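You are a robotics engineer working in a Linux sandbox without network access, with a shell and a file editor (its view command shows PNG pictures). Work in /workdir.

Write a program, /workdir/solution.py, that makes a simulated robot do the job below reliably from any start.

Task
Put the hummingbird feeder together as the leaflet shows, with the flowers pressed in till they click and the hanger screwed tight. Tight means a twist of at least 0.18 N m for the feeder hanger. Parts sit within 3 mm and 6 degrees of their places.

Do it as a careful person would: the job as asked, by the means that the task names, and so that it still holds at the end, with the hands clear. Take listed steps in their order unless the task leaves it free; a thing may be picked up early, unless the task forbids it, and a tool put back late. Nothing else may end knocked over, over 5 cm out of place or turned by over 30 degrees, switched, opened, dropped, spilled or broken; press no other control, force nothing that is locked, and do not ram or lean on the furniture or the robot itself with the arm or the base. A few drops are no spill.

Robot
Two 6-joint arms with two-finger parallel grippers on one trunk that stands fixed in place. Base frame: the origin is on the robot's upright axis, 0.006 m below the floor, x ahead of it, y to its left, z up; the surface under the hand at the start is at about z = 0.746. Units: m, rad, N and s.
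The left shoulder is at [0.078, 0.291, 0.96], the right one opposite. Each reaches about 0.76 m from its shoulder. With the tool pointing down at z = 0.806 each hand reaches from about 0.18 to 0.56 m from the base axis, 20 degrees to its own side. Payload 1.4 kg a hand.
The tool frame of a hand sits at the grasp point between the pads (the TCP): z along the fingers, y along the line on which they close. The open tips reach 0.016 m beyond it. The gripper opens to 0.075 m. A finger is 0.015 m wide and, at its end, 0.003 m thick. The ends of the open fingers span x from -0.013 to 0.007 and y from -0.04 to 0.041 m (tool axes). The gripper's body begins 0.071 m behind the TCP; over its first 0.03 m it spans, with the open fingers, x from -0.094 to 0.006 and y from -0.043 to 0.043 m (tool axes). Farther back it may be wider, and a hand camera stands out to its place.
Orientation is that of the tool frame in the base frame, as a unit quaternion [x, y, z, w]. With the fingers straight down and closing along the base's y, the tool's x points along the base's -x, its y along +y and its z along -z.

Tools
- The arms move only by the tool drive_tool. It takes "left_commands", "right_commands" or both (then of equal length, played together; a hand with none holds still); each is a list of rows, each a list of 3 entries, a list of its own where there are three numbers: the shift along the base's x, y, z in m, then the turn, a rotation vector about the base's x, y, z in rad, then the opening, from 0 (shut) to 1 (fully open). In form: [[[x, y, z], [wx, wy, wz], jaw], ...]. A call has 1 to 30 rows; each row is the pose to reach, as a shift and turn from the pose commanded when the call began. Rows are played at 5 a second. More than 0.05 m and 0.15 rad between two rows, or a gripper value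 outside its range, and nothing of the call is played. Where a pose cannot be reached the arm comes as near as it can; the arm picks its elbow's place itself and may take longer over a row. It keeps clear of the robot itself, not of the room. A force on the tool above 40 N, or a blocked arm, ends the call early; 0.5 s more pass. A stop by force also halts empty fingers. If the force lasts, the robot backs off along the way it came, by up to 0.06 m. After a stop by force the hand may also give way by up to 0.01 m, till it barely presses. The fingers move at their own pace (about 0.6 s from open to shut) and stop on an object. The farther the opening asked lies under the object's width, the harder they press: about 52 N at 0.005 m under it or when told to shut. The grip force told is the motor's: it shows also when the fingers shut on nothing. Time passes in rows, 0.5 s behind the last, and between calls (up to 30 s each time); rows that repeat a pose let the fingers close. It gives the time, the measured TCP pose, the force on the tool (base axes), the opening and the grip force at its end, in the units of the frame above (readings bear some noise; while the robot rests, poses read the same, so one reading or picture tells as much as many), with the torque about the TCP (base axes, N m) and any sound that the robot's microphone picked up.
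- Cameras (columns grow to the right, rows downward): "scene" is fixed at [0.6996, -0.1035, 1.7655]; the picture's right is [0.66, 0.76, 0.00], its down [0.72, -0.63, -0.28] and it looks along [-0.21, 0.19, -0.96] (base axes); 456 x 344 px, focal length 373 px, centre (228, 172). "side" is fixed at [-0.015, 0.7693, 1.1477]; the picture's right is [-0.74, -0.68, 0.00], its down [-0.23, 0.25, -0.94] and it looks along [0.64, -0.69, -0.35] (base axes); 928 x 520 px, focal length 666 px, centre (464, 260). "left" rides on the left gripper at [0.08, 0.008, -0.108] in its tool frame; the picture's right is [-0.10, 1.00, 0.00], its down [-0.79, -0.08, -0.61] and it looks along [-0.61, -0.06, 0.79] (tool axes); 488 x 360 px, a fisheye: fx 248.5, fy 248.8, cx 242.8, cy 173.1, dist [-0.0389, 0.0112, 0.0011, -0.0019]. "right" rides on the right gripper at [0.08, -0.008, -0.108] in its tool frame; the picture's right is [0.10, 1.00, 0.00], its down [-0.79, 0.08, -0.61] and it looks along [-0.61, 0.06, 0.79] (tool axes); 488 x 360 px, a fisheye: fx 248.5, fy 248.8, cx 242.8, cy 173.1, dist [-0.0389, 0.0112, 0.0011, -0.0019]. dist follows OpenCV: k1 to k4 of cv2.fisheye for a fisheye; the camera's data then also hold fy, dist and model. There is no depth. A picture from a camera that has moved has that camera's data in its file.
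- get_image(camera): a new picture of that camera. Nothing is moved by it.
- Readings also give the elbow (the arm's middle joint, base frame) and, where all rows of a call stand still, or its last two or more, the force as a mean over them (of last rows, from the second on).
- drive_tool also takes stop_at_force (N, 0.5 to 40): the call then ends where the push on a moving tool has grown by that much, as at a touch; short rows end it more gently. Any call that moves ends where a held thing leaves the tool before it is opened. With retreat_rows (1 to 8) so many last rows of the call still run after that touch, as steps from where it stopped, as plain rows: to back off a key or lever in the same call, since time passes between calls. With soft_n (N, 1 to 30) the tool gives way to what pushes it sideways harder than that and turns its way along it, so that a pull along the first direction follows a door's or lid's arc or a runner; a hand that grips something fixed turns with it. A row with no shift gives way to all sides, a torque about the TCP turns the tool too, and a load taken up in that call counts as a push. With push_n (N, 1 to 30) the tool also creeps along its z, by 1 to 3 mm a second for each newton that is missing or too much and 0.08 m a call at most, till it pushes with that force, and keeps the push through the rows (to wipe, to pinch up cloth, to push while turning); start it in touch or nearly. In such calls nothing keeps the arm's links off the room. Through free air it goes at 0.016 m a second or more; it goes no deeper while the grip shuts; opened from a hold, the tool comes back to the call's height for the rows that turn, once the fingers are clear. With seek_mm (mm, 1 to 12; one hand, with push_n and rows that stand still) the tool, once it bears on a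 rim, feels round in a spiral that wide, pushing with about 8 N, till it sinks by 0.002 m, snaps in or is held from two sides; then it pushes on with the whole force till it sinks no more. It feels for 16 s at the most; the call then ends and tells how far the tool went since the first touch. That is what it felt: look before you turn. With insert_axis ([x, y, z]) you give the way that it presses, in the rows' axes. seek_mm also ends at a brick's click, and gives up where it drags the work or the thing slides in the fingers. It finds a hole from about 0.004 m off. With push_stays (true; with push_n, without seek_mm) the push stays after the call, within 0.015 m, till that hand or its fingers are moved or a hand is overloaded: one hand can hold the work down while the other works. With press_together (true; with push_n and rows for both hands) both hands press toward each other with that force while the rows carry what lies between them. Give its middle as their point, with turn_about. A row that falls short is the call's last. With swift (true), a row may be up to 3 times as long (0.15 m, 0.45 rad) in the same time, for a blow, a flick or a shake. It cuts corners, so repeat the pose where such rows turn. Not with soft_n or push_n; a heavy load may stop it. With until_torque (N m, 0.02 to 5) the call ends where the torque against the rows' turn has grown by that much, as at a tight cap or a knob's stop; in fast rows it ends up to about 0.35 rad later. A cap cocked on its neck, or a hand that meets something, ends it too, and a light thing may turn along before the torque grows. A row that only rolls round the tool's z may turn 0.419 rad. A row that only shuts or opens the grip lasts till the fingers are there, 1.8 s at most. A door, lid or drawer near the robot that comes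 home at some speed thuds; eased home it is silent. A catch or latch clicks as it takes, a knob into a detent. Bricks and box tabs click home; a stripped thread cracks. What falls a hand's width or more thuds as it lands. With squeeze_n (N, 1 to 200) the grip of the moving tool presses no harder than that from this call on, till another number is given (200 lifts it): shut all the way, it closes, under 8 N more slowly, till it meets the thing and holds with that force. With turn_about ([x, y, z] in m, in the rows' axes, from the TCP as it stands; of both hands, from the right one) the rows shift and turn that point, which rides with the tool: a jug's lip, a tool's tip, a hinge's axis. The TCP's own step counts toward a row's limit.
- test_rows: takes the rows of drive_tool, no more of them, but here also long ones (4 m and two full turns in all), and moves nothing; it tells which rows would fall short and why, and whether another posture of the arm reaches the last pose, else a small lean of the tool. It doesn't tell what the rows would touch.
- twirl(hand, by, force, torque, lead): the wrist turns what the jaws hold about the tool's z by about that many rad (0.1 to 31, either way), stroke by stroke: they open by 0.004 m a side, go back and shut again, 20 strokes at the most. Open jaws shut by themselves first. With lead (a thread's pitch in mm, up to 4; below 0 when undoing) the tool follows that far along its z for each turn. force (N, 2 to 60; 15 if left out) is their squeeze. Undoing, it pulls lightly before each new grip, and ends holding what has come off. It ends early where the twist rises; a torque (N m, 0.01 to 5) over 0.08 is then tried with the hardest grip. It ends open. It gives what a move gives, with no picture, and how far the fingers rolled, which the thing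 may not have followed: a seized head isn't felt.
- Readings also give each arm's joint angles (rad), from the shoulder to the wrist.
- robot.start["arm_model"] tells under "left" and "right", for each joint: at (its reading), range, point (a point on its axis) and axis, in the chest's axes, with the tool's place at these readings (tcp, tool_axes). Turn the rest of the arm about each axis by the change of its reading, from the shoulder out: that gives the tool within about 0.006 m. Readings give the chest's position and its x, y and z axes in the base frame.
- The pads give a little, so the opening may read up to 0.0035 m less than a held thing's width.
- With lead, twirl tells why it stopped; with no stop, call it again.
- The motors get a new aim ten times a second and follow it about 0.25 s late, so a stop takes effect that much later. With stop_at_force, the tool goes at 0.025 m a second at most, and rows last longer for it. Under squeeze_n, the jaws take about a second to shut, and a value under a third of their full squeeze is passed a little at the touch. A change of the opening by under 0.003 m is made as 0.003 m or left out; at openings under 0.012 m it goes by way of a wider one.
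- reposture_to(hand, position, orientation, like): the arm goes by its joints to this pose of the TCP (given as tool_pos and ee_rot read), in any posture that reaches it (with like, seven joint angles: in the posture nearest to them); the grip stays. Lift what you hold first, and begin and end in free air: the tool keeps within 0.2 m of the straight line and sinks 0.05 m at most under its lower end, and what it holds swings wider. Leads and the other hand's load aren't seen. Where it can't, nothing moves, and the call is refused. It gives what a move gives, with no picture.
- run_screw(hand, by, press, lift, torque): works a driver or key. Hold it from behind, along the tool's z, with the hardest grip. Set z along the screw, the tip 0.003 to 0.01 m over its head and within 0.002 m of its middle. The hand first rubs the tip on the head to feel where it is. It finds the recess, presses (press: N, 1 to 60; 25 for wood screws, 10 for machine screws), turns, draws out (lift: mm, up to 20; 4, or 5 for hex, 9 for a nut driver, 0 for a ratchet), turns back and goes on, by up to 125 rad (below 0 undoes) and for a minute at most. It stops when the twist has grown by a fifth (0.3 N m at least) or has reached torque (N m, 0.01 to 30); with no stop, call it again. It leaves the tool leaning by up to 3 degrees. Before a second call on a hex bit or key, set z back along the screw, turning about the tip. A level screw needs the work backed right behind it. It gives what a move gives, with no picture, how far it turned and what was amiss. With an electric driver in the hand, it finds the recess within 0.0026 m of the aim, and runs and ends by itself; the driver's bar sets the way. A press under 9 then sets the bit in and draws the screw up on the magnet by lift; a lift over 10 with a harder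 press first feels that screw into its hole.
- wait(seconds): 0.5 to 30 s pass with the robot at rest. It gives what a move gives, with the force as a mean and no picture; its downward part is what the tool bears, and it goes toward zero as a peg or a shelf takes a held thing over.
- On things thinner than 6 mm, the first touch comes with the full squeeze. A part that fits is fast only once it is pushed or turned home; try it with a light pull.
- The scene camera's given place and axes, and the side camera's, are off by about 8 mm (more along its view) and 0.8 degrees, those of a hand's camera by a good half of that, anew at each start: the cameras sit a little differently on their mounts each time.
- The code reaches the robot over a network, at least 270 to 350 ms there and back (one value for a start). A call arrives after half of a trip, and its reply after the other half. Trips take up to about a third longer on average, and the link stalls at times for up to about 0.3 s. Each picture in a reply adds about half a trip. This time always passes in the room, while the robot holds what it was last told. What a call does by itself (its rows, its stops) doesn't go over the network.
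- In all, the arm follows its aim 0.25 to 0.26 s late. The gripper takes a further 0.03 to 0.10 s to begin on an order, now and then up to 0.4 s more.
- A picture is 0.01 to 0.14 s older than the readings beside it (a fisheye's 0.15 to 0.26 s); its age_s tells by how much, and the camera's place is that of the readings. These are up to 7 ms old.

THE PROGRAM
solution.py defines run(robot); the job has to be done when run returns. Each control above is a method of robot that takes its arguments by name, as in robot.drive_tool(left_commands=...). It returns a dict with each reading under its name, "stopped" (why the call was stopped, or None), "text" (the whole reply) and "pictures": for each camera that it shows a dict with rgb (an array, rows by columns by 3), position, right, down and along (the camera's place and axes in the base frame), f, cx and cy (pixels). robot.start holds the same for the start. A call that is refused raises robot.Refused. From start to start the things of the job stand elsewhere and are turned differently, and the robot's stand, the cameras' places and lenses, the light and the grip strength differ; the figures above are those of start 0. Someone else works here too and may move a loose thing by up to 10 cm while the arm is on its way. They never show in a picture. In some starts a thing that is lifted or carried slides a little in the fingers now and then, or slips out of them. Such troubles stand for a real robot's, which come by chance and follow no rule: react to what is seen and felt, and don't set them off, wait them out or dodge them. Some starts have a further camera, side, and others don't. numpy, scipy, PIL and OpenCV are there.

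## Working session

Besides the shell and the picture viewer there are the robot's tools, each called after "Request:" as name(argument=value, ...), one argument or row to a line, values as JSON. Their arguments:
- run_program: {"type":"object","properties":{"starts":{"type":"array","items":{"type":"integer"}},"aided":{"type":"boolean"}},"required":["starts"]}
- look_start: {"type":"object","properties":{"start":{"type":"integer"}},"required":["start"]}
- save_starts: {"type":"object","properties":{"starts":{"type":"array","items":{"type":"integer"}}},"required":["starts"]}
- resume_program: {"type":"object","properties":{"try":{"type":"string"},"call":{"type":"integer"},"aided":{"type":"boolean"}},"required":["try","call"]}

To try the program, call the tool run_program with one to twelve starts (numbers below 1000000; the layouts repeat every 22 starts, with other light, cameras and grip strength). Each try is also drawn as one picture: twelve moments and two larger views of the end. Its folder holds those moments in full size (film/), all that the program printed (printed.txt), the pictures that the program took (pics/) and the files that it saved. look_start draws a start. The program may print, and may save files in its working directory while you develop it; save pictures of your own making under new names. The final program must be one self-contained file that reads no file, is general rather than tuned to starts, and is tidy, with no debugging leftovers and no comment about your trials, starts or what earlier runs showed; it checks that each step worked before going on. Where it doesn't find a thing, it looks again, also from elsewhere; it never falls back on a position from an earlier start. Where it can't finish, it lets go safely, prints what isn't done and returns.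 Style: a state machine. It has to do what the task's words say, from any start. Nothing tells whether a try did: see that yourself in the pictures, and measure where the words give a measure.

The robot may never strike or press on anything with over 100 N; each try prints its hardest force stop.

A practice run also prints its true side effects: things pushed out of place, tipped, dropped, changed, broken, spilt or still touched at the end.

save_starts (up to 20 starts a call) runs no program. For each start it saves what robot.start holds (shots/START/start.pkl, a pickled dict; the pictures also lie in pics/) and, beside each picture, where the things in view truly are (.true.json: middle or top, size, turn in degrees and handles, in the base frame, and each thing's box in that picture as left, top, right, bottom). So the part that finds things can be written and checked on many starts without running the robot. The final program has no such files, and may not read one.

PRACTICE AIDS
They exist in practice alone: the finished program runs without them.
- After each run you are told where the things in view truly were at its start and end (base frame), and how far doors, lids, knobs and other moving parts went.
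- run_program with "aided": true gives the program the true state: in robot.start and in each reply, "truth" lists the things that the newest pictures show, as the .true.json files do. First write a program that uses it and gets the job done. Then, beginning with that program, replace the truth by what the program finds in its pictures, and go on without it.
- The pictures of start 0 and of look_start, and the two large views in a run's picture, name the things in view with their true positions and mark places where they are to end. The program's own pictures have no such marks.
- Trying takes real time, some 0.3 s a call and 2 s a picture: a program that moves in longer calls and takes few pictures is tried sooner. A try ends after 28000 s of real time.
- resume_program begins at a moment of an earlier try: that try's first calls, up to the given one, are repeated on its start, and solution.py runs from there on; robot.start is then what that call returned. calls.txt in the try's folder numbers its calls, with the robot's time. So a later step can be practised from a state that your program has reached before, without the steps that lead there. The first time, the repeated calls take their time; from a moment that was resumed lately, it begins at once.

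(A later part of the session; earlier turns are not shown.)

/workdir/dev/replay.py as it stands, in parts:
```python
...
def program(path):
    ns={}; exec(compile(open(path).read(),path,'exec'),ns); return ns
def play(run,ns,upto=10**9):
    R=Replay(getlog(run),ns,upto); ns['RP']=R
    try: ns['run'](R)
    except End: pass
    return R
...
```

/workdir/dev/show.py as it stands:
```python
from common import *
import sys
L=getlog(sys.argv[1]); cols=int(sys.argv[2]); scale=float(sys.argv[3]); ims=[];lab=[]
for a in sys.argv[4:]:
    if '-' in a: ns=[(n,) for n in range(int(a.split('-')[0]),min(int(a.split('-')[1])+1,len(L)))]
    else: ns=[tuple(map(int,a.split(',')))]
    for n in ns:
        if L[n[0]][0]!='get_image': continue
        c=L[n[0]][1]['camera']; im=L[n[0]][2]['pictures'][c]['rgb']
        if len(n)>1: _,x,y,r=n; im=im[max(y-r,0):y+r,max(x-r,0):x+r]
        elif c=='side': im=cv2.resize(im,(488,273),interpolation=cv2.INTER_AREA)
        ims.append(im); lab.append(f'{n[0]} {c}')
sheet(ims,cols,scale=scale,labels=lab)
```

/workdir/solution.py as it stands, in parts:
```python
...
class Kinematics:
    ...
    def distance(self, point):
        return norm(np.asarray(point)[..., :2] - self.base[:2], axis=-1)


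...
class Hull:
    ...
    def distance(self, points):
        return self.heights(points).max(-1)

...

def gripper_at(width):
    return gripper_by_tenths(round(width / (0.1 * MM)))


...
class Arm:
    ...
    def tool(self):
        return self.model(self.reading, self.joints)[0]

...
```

Request:
run_program(
  starts=[2,20,16,6],
  aided=true,
)

```text
start 2: the program ran to its end; ended at 117 s after 69 calls; force stops 0; side effects: none; picture: runs/011_start2/film.png
truly, at the start (base frame, m): feeder dish middle [0.49, -0.049, 0.781], turned 84.0 degrees; feeder cover middle [0.557, 0.22, 0.756], turned -96.0 degrees; ant guard middle [0.575, -0.434, 0.748], turned 156.0 degrees; feeder flower middle [0.518, -0.185, 0.752], turned -112.0 degrees; feeder flower middle [0.433, -0.416, 0.752], turned 87.0 degrees; feeder flower middle [0.744, -0.135, 0.752], turned -86.0 degrees; feeder flower middle [0.361, -0.205, 0.752], turned -26.0 degrees; feeder flower middle [0.746, -0.068, 0.752], turned -141.0 degrees; feeder hanger middle [0.598, -0.282, 0.75], turned -10.0 degrees
truly, at the end (base frame, m): feeder dish middle [0.49, -0.049, 0.781], turned 84.0 degrees; feeder cover middle [0.557, 0.22, 0.756], turned -96.0 degrees; ant guard middle [0.575, -0.434, 0.748], turned 156.0 degrees; feeder flower middle [0.518, -0.185, 0.752], turned -112.0 degrees; feeder flower middle [0.433, -0.416, 0.752], turned 87.0 degrees; feeder flower middle [0.744, -0.135, 0.752], turned -86.0 degrees; feeder flower middle [0.361, -0.205, 0.752], turned -26.0 degrees; feeder flower middle [0.79, -0.079, 0.752], turned -78.0 degrees; feeder hanger middle [0.598, -0.282, 0.75], turned -10.0 degrees; leaflet middle [0.927, -0.169, 0.873], turned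 -95.0 degrees

start 20: the program ran to its end; ended at 113 s after 69 calls; force stops 0; side effects: none; picture: runs/011_start20/film.png
truly, at the start (base frame, m): feeder dish middle [0.417, 0.178, 0.78], turned 2.0 degrees; feeder cover middle [0.656, 0.352, 0.755], turned -119.0 degrees; ant guard middle [0.567, 0.186, 0.748], turned -101.0 degrees; feeder flower middle [0.588, 0.048, 0.751], turned 155.0 degrees; feeder flower middle [0.424, -0.055, 0.751], turned 122.0 degrees; feeder flower middle [0.375, 0.03, 0.751], turned -137.0 degrees; feeder flower middle [0.725, 0.02, 0.751], turned 61.0 degrees; feeder flower middle [0.492, -0.039, 0.751], turned -17.0 degrees; feeder hanger middle [0.425, -0.18, 0.749], turned -120.0 degrees
truly, at the end (base frame, m): feeder dish middle [0.417, 0.178, 0.78], turned 2.0 degrees; feeder cover middle [0.656, 0.352, 0.755], turned -119.0 degrees; ant guard middle [0.567, 0.186, 0.748], turned -101.0 degrees; feeder flower middle [0.588, 0.048, 0.751], turned 155.0 degrees; feeder flower middle [0.424, -0.055, 0.751], turned 122.0 degrees; feeder flower middle [0.375, 0.03, 0.751], turned -137.0 degrees; feeder flower middle [0.76, -0.004, 0.751], turned 44.0 degrees; feeder flower middle [0.492, -0.039, 0.751], turned -17.0 degrees; feeder hanger middle [0.425, -0.18, 0.749], turned -120.0 degrees; leaflet middle [0.895, 0.349, 0.873], turned -78.0 degrees

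start 16: the program ran to its end; ended at 310 s after 186 calls; force stops 0; side effects: none; picture: runs/011_start16/film.png
truly, at the start (base frame, m): feeder dish middle [0.487, 0.082, 0.775], turned 23.0 degrees; feeder cover middle [0.515, 0.315, 0.75], turned 15.0 degrees; ant guard middle [0.581, -0.082, 0.743], turned 104.0 degrees; feeder flower middle [0.377, -0.167, 0.746], turned 53.0 degrees; feeder flower middle [0.459, -0.239, 0.743], turned -67.0 degrees; feeder flower middle [0.313, -0.227, 0.746], turned 6.0 degrees; feeder flower middle [0.68, -0.274, 0.746], turned 143.0 degrees; feeder flower middle [0.649, -0.06, 0.746], turned -1.0 degrees; feeder hanger middle [0.566, -0.24, 0.744], turned 31.0 degrees
truly, at the end (base frame, m): feeder dish middle [0.485, 0.082, 0.775], turned 23.0 degrees; feeder cover middle [0.486, 0.082, 0.773], turned -14.0 degrees; ant guard middle [0.581, -0.082, 0.743], turned 104.0 degrees; feeder flower middle [0.444, 0.065, 0.769], turned 64.0 degrees; feeder flower middle [0.456, 0.117, 0.769], turned 75.0 degrees; feeder flower middle [0.313, -0.227, 0.746], turned 6.0 degrees; feeder flower middle [0.68, -0.274, 0.746], turned 143.0 degrees; feeder flower middle [0.489, 0.037, 0.769], turned 30.0 degrees; feeder hanger middle [0.566, -0.24, 0.744], turned 31.0 degrees; leaflet middle [0.844, 0.066, 0.867], turned -94.0 degrees

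start 6: the program ran to its end; ended at 373 s after 205 calls; force stops 0; side effects: hf flower4 is still touched; picture: runs/011_start6/film.png
truly, at the start (base frame, m): feeder dish middle [0.39, 0.226, 0.775], turned -15.0 degrees; feeder cover middle [0.523, 0.504, 0.75], turned 24.0 degrees; ant guard middle [0.626, -0.094, 0.742], turned -133.0 degrees; feeder flower middle [0.502, 0.104, 0.746], turned 3.0 degrees; feeder flower middle [0.524, -0.124, 0.746], turned -6.0 degrees; feeder flower middle [0.596, -0.005, 0.746], turned -11.0 degrees; feeder flower middle [0.537, -0.24, 0.746], turned -119.0 degrees; feeder flower middle [0.44, 0.025, 0.746], turned -130.0 degrees; feeder hanger middle [0.335, 0.003, 0.744], turned 77.0 degrees
truly, at the end (base frame, m): feeder dish middle [0.391, 0.225, 0.775], turned -15.0 degrees; feeder cover middle [0.391, 0.225, 0.773], turned -21.0 degrees; ant guard middle [0.626, -0.094, 0.742], turned -133.0 degrees; feeder flower middle [0.384, -0.068, 0.743], turned -76.0 degrees; feeder flower middle [0.529, -0.127, 0.746], turned -7.0 degrees; feeder flower middle [0.596, -0.005, 0.746], turned -11.0 degrees; feeder flower middle [0.537, -0.24, 0.746], turned -119.0 degrees; feeder flower middle [0.441, -0.016, 0.764], turned 169.0 degrees; feeder hanger middle [0.335, 0.003, 0.744], turned 77.0 degrees; leaflet middle [0.83, 0.123, 0.867], turned -86.0 degrees
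                        ~~~~~~~~~~^^^^^^^^^^^
  File "solution.py", line 1248, in route
    raise Setback(f"the {arm.name} arm cannot reach there")
<run_path>.Setback: the left arm cannot reach there
```

```bash
cd /workdir; for s in 2 20; do sed -n '/cam 0.05/,$p' runs/011_start$s/o.txt | cut -c1-250 | sed -E 's/([0-9]\.[0-9]{4})[0-9]+/\1/g' | grep -v short; done; cd dev; python3 show.py 011_start2 4 .75 45-69
```

```text
29 cam 0.05 [-0.   0.   0.8] [ 0.3 -0.4  0.1] [-0.31 -0.02  0.29] [ 0.    0.04 -0.01] clear 7.9
31 cam 0.046 [-0.7  0.6  0.1] [ 0.3 -0.2  0.1] [-0.61  0.25  0.34] [ 0.   -0.01 -0.01] clear 3.6
33 cam 0.0419 [-0.3  0.3  1.2] [ 0.3 -0.4  0.1] [-0.41  0.32  0.72] [ 0.04  0.09 -0.03] clear 0.4
35 cam 0.0379 [0.1 0.5 5.2] [ 0.3 -0.4  0.1] [-2.3   0.51  3.73] [0.15 0.6  0.06] clear 0.3
37 cam 0.0339 [0.2 0.8 8.7] [ 0.3 -0.4  0.2] [-3.86  0.8   6.36] [0.31 1.07 0.01] clear -0.1
42   see d:0.87/2/0.4 c:0.96/3/1.0 f:0.61/2/1.0 f:0.58/0/1.0
44   see f:0.74/2/1.0 f:0.75/3/1.0
47   see f:0.67/2/1.0 f:0.68/1/1.0
47 0.8 [0.31 1.31 0.81 0.   1.53 0.05] [0.32 1.32 0.8  0.   1.53 0.05] [-0.6  0.1  0.5] {} flower true [746. -68. 752.] tilt 0 yaw -141.0 est-true [ 0.6  0.5 -0.4] tilt 0.0 [-2.6 -0.8 32.4]
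50   see f:0.76/3/1.0 f:0.75/3/1.0
50 0.6 [0.31 1.42 0.61 0.1  1.52 0.05] [0.31 1.42 0.61 0.1  1.53 0.05] [-0.3  0.  -0.6] {} flower true [746. -68. 752.] tilt 0 yaw -141.0 est-true [ 0.4  0.4 -0.4] tilt 0.0 [-5.3 -1.  21.1]
53   see f:0.77/1/1.0 f:0.78/1/1.0
53 0.45 [0.32 1.45 0.52 0.19 1.54 0.06] [0.31 1.45 0.52 0.19 1.54 0.07] [-1.4 -0.1  0.1] {} flower true [746. -68. 752.] tilt 0 yaw -141.0 est-true [ 0.3  0.3 -0.3] tilt 0.0 [-10.2   0.1  23.6]
56   see f:0.78/8/1.0 f:0.81/1/1.0
56 0.36 [0.32 1.45 0.52 0.21 1.54 0.07] [0.32 1.44 0.51 0.21 1.55 0.07] [-2.5 -0.3 -0.6] {} flower true [746. -68. 752.] tilt 0 yaw -141.0 est-true [ 0.2  0.2 -0.3] tilt 0.0 [-14.3   1.   23.6]
59   see f:0.74/5/1.0 f:0.77/0/1.0
59 0.3 [0.32 1.46 0.47 0.24 1.55 0.08] [0.32 1.48 0.43 0.26 1.55 0.08] [-0.8  0.4 -0.3] {} flower true [746. -68. 752.] tilt 0 yaw -141.0 est-true [ 0.1  0.2 -0.3] tilt 0.0 [-7.4  1.1 26.6]
62 0.0 flower true [790. -79. 752.] tilt 180 yaw -78.0 est-true [-43.9  11.2  -0.3] tilt 0.0
64 0.0 flower true [ 744. -135.  752.] tilt 0 yaw -86.0 est-true [-35.3  54.7  12.2] tilt 0.3
66 0.0 flower true [ 744. -135.  752.] tilt 0 yaw -86.0 est-true [-35.3  54.6  12.4] tilt 0.2
29 cam 0.05 [ 8.7 37.9  3.7] [-0.1 -0.9  6.8] [-8.19 10.66  2.41] [-1.23 -0.73 -0.59] clear 9.2
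31 cam 0.046 [10.6 37.5  6.9] [-0.3 -1.5  6.9] [-7.32 10.61  2.65] [-1.16 -0.62 -0.54] clear 7.0
33 cam 0.0419 [12.5 36.9 10.4] [-0.8 -2.2  6.9] [-6.33 10.93  3.45] [-1.22 -0.46 -0.52] clear 4.2
35 cam 0.0379 [14.5 36.7 12.9] [-1.1 -2.6  6.9] [-6.43 10.33  3.64] [-1.17 -0.45 -0.48] clear 1.6
37 cam 0.0339 [16.1 37.3 16.5] [-1.2 -3.   7.1] [-6.81 10.37  6.98] [-1.08  0.4  -0.45] clear -0.1
42   see c:0.98/1/0.4 f:0.77/4/1.0 f:0.81/12/1.0 f:0.00/0/0.2 h:0.57/0/0.5 f:0.63/0/1.0
44   see f:0.66/3/1.0
47   see f:0.47/3/0.5 f:0.70/2/1.0
47 0.8 [0.41 1.32 0.8  0.04 1.59 0.01] [0.41 1.32 0.81 0.04 1.59 0.  ] [-0.2  0.5 -0.3] {} flower true [725.  20. 751.] tilt 0 yaw 61.0 est-true [ 0.7 -1.  -0.4] tilt 0.0 [-6.  -0.2 37.4]
50   see f:0.44/11/0.2 f:0.79/2/1.0
50 0.6 [0.41 1.42 0.6  0.14 1.59 0.  ] [0.41 1.42 0.61 0.13 1.59 0.  ] [-0.9  1.  -0.3] {} flower true [725.  20. 751.] tilt 0 yaw 61.0 est-true [ 0.8 -1.  -0.4] tilt 0.0 [-3.   0.5 25.3]
53   see f:0.58/13/0.2 f:0.71/0/1.0
53 0.45 [0.41 1.47 0.49 0.24 1.58 0.  ] [0.41 1.47 0.48 0.24 1.59 0.  ] [-0.5  0.1 -0.2] {} flower true [725.  20. 751.] tilt 0 yaw 61.0 est-true [ 0.8 -1.  -0.4] tilt 0.0 [-8.6  1.  24.9]
56   see f:0.41/8/0.2 f:0.77/6/1.0
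56 0.36 [ 0.41  1.5   0.43  0.28  1.58 -0.01] [ 0.4   1.5   0.44  0.27  1.58 -0.  ] [0.  0.4 0.1] {} flower true [725.  20. 751.] tilt 0 yaw 61.0 est-true [ 0.8 -1.  -0.4] tilt 0.0 [-7.1  0.6 22.9]
59   see f:0.57/11/0.2 f:0.61/7/1.0
59 0.3 [ 0.4   1.52  0.37  0.32  1.57 -0.02] [ 0.4   1.51  0.39  0.3   1.57 -0.02] [ 0.6 -1.   0.4] {} flower true [725.  20. 751.] tilt 0 yaw 61.0 est-true [ 0.8 -1.  -0.4] tilt 0.0 [-6.5  0.8 23.6]
62 0.0 flower true [760.  -4. 751.] tilt 180 yaw 44.0 est-true [-34.2  23.   -0.4] tilt 0.0
64 0.0 flower true [760.  -4. 751.] tilt 180 yaw 44.0 est-true [-69.2  41.5  13.6] tilt 0.3
66 0.0 flower true [760.  -4. 751.] tilt 180 yaw 44.0 est-true [-69.2  41.3  13. ] tilt 0.1
```

View /workdir/dev/a.png

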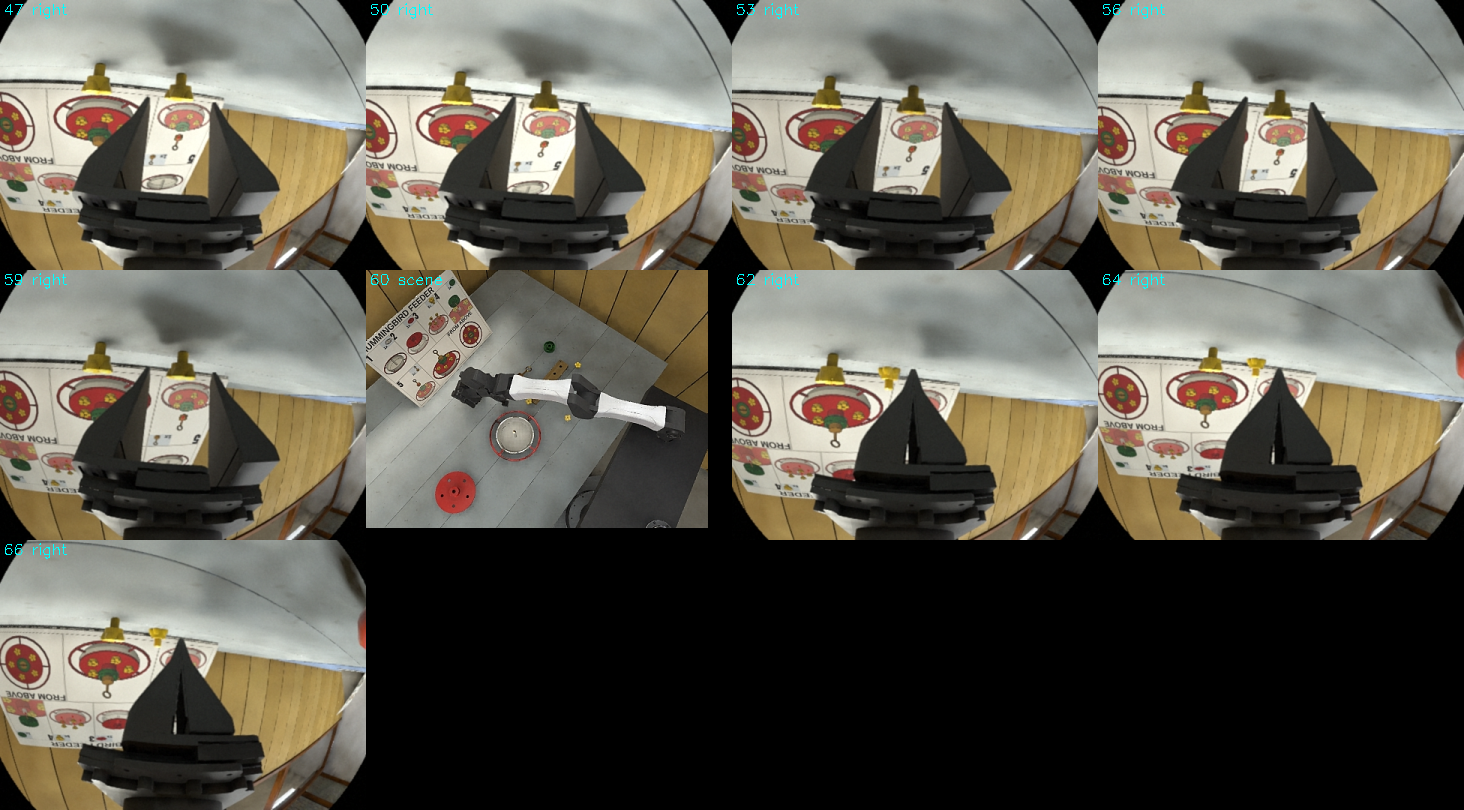

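```bash
cd /workdir/dev; cp ../solution.py sol011.py; cat > t2.py <<'E'
from replay import *
ns=program('sol011.py'); np.set_printoptions(precision=1,suppress=True,linewidth=200)
rep=ns['Lab'].report
def report(s,F):
    a=s.R if sys.argv[1]=='2' else s.L
    if ns['RP'].i>40: print(ns['RP'].i,'est pitch',np.degrees(np.arccos(-a.tool[2,2])).round(1),'read',np.degrees(np.arccos(-a.reading[2,2])).round(1),a.errors[[3,6]]*1e3,a.errors[32:]*1e3,'r',a.kinematics.distance(a.tool[:3,3]).round(4),a.kinematics.distance(a.reading[:3,3]).round(4),'clear',(ns['apply'](a.tool,ns['gripper_at'](.046).points)[:,2].min()-s.world.table).round(4),a.moment*10)
    return F
ns['Lab'].report=report; ns['say']=lambda *a:0
play('011_start'+sys.argv[1]+'/' if 0 else '011_start'+sys.argv[1],ns,60)
E
python3 t2.py 2; python3 t2.py 20; grep short ../runs/011_start2/o.txt; grep -v '  see' ../runs/011_start16/o.txt | sed -n '16,200p' | cut -c1-150 | sed 's/ cover true.*//' | sed -E 's/([0-9]\.[0-9]{2})[0-9]+/\1/g'
```

```text
42 est pitch 34.5 read 36.7 [14.4  8.2] [0. 0. 0. 0. 0. 0. 0. 0. 0. 0. 0. 0.] r 0.5226 0.525 clear 0.1739 [-0.2  0.2  0.1]
44 est pitch 56.1 read 58.5 [13.6  7.9] [0. 0. 0. 0. 0. 0. 0. 0. 0. 0. 0. 0.] r 0.6943 0.6953 clear 0.0467 [-0.1  0.2  0. ]
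47 est pitch 56.2 read 58.4 [14.3  7.6] [0. 0. 0. 0. 0. 0. 0. 0. 0. 0. 0. 0.] r 0.6964 0.6975 clear 0.0173 [0.  0.2 0.2]
50 est pitch 57.2 read 58.1 [14.9  7.7] [ -20.4   -5.8  -15.2  -26.  -106.7   69.8   -0.9   -0.2   -0.6   -1.1   -4.5    2.9] r 0.704 0.7081 clear 0.0057 [-0.1 -0.2  0.4]
53 est pitch 56.3 read 56.3 [15.2  7.8] [ -22.4   -5.6  -16.8  -31.7 -121.9   90.7  -11.6   -3.3  -10.5   -3.4  -12.9    6.2] r 0.6993 0.7066 clear 0.0059 [0.1 0.4 0.3]
56 est pitch 55.4 read 55.5 [15.4  7.8] [ -22.8   -5.   -16.8  -30.2 -114.3   88.8  -12.5   -8.   -14.2   -1.7   -7.3    4.8] r 0.6968 0.7048 clear 0.0053 [ 0.5 -0.1 -0.1]
59 est pitch 56.4 read 55.8 [15.3  7.8] [ -22.3   -4.4  -17.3  -33.4 -120.5   78.5  -11.6  -14.7   -9.   -13.2  -17.3   -3.9] r 0.698 0.707 clear 0.0096 [ 0.6 -0.2  0.1]
42 est pitch 34.2 read 34.1 [-19.8   0.4] [0. 0. 0. 0. 0. 0. 0. 0. 0. 0. 0. 0.] r 0.5186 0.5208 clear 0.1736 [ 0.   0.6 -0.2]
44 est pitch 56.2 read 56.5 [-22.2   0. ] [0. 0. 0. 0. 0. 0. 0. 0. 0. 0. 0. 0.] r 0.6878 0.6908 clear 0.0468 [ 0.1  0.  -0.4]
47 est pitch 56.0 read 56.2 [-22.1  -0. ] [0. 0. 0. 0. 0. 0. 0. 0. 0. 0. 0. 0.] r 0.6881 0.6911 clear 0.0181 [-0.2  0.   0. ]
50 est pitch 57.1 read 55.9 [-22.4  -0.1] [   0.9    1.4   -0.3    6.9 -110.     1.7    0.     0.1   -0.     0.4   -6.3    0.1] r 0.6997 0.7022 clear 0.0103 [-0.2 -0.4 -0.1]
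53 est pitch 55.7 read 53.8 [-22.3  -0.1] [  -0.6    1.3   -0.2    9.2 -104.2   19.5   -2.    -2.3    3.2    1.8   -2.8    4.6] r 0.6971 0.6999 clear 0.0099 [0.  0.  0.3]
56 est pitch 55.9 read 53.7 [-22.6  -0.2] [   1.2    1.6    0.2   -1.9 -101.4   47.9    1.8  -10.3   -0.2  -12.8   -1.6   11.4] r 0.6997 0.7013 clear 0.0093 [-0.2  0.2 -0.1]
59 est pitch 56.0 read 53.4 [-22.3  -0.1] [   0.7    0.9    0.1    5.  -101.4   46.2   -1.4   -3.8    0.7    1.7    0.3   13.1] r 0.6993 0.7016 clear 0.0097 [-0.2  0.   0. ]
42 short 0.0195
44 short 0.0205
47 short 0.0095
50 short 0.015
53 short 0.018000000000000002
56 short 0.0175
48 pick right 5.12 45.0 71.35 5.73 1.13
57 before flower true [ 459. -239.  743.] tilt 73 yaw -67.0 est-true [-0.4 -0.2 -0.1] tilt 73.2 [-0.9 -0.3  0.3] [-0.1  0.2 -0.1]
58 gripped 21.8 51.3 None
60 lifted flower true [ 459. -237.  773.] tilt 73 yaw -67.0 est-true [-0.8 -0.6 -0.2] tilt 72.6 [ 0.3  0.2 -0.3] 21.8
60 release False 105.0 -25.0 0.0 [ 0.36 -0.06  0.76]
62 flower true [362. -59. 769.] tilt 1 yaw 60.0 est-true [0.2 0.4 0.8] tilt 1.6
65 down [-0.5 -0.1  0.6] [0.1 0.4 0. ] [ 0.5 -0.4 -0.3] {}
66 released {}
68 put flower true [359. -62. 746.] tilt 0 yaw 61.0 est-true [ 0.   1.  -0.2] tilt 0.0
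68 pick left -45.0 20.0 -0.00 0.22 0.09
77 before flower true [359. -62. 746.] tilt 0 yaw 61.0 est-true [ 0.1  0.9 -0.1] tilt 0.0 [ 0.1 -0.9  0.2] [-0.   0.1  0.1]
78 gripped 21.8 51.1 None
80 lifted flower true [358. -61. 774.] tilt 1 yaw 60.0 est-true [ 0.1  0.5 -0.2] tilt 0.8 [ 0.8 -0.7  0.1] 21.8
80 release True -29.99 20.0 0.01 [0.46 0.12 0.78]
84 flower true [458. 116. 785.] tilt 1 yaw 75.0 est-true [ 0.5 -0.2 -0.3] tilt 0.4
86 touch [-1.9  1.4 -8.9] [0.2 0.4 0.1] [-0.7  0.   0.4] flower true [456. 117. 771.] tilt 0 yaw 75.0 est-true [ 0.7  0.9 -0.5] tilt 0.4
87 released {}
89 loose flower true [456. 117. 770.] tilt 0 yaw 75.0 est-true [ 0.5 -0.1  1.6] tilt 2.0 [ 1.4  1.3 -7.7]
96 top push 5 [-2.3  1.1 13.1] [-0.1  0.6  0.1] [-0.36  0.07  5.17] []
98 top push 8 [-2.4  2.3 11.4] [-0.1  0.8  0.1] [-0.59  0.15  7.71] ['snap']
100 top push 12 [-2.9  2.9 10.9] [0.  0.7 0.2] [-0.07 -0.27 12.38] ['snap']
102 top push 16 [-3.3  2.8 10.2] [0.  0.7 0.2] [-0.2   0.12 16.26] ['snap']
107 flower true [456. 117. 769.] tilt 0 yaw 75.0 est-true [1.3 0.4 0.1] tilt 1.3
107 pick right 29.99 25.0 -0.02 0.33 0.09
114 before flower true [ 377. -167.  746.] tilt 0 yaw 53.0 est-true [-0.3  0.5 -0.3] tilt 0.0 [ 0.5 -0.8  0.9] [-0.2  0.1 -0.3]
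115 gripped 22.1 51.1 None
117 lifted flower true [ 375. -167.  774.] tilt 0 yaw 50.0 est-true [-0.5  1.  -0.4] tilt 0.4 [ 0.1  0.4 -0.2] 22.3
117 release True 45.0 25.0 -0.18 [0.44 0.07 0.78]
121 flower true [445.  65. 786.] tilt 1 yaw 65.0 est-true [ 0.4  0.9 -0.4] tilt 0.1
123 touch [-1.  -1.5 -9.5] [-0.4  0.3  0. ] [-0.3 -0.6  0.5] flower true [443.  63. 770.] tilt 1 yaw 65.0 est-true [0.7 1.  0.2] tilt 0.5
124 released {}
126 loose flower true [443.  63. 770.] tilt 0 yaw 65.0 est-true [0.3 0.7 1.4] tilt 1.3 [-0.8  1.8 -8.4]
132 top push 5 [-2.1 -0.5 13. ] [-0.6  0.2  0.5] [-0.46 -0.42  6.26] []
134 top push 8 [-2.6 -1.1 11.5] [-0.6  0.2  0.5] [-0.59 -0.91  7.95] ['snap']
136 top push 12 [-3.4 -1.6 10.6] [-0.8  0.3  0.5] [-0.8  -0.27 12.67] ['snap']
138 top push 16 [-3.5 -1.9 10.2] [-1.   0.3  0.5] [-0.85 -0.85 16.54] ['snap']
143 flower true [444.  64. 769.] tilt 0 yaw 65.0 est-true [-0.1  0.5  0.6] tilt 0.8
143 pick right 14.99 40.0 0.00 2.94 0.05
150 before flower true [649. -60. 746.] tilt 0 yaw -1.0 est-true [-0.7 -0.2 -0.1] tilt 0.0 [-0.2  0.2 -0.5] [-0.3 -0.1  0.1]
151 gripped 21.8 51.1 None
153 lifted flower true [648. -59. 772.] tilt 1 yaw -1.0 est-true [-0.3 -1.4 -0.2] tilt 0.4 [ 1.2 -0.7 -0.2] 21.8
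153 release True 45.0 40.0 -0.11 [0.49 0.04 0.78]
160 flower true [489.  37. 785.] tilt 0 yaw 30.0 est-true [ 0.1 -0.9 -0.4] tilt 0.2
162 touch [-2.1 -2.5 -9.5] [-0.4  0.5 -0.3] [-1.  -0.4  1.5] flower true [487.  36. 770.] tilt 1 yaw 30.0 est-true [ 0.4 -1.5  0.4] tilt 0.6
163 released {}
165 loose flower true [487.  36. 770.] tilt 0 yaw 30.0 est-true [ 0.5 -0.6  0.9] tilt 0.5 [ 0.1  2.4 -9. ]
175 top push 5 [-0.9 -1.9 11.7] [-0.4  0.4  0. ] [-0.45 -0.46  5.74] ['snap']
177 top push 8 [-1.6 -2.1 11. ] [-0.6  0.5  0.1] [-0.57 -0.95  8.83] ['snap']
179 top push 12 [-2.8 -2.2 10.2] [-0.6  0.7  0.2] [-1.28 -1.02 12.62] ['snap']
181 top push 16 [-4.1 -3.1  8.7] [-0.9  0.9  0.1] [-1.06 -0.59 16.06] ['snap']
186 flower true [489.  37. 769.] tilt 0 yaw 30.0 est-true [ 0.1 -0.3  0.6] tilt 0.1
```

```bash
cd /workdir && ls && wc -l src/*.py dev/*.py
```

```text
dev
pics
runs
shots
solution.py
src
start0
   176 src/a_geometry.py
   102 src/b_picture.py
   217 src/c_shapes.py
    97 src/d_fit.py
   328 src/e_world.py
    54 src/f_relief.py
   137 src/g_plan.py
   169 src/h_rig.py
     9 dev/aid.py
    67 dev/c_shapes_old.py
    18 dev/common.py
    34 dev/fake.py
    61 dev/fing.py
    13 dev/fr.py
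    17 dev/fr2.py
    61 dev/id1.py
    22 dev/id2.py
    64 dev/id3.py
    20 dev/id4.py
    51 dev/id5.py
     5 dev/lib.py
     7 dev/prof.py
    32 dev/rec.py
    40 dev/replay.py
    31 dev/resid.py
    38 dev/shapes_p.py
    13 dev/show.py
  1471 dev/sol009.py
  1488 dev/sol011.py
    16 dev/t1.py
     9 dev/t2.py
     8 dev/t3.py
    41 dev/t4.py
    20 dev/t_world.py
    17 dev/trk.py
     4 dev/v1.py
    15 dev/v2.py
    10 dev/v3.py
    13 dev/v4.py
    52 dev/x1.py
    30 dev/x2.py
    65 dev/x3.py
    25 dev/x4.py
    69 dev/x5.py
    34 dev/x_base.py
    98 dev/xlib.py
  5368 total
```

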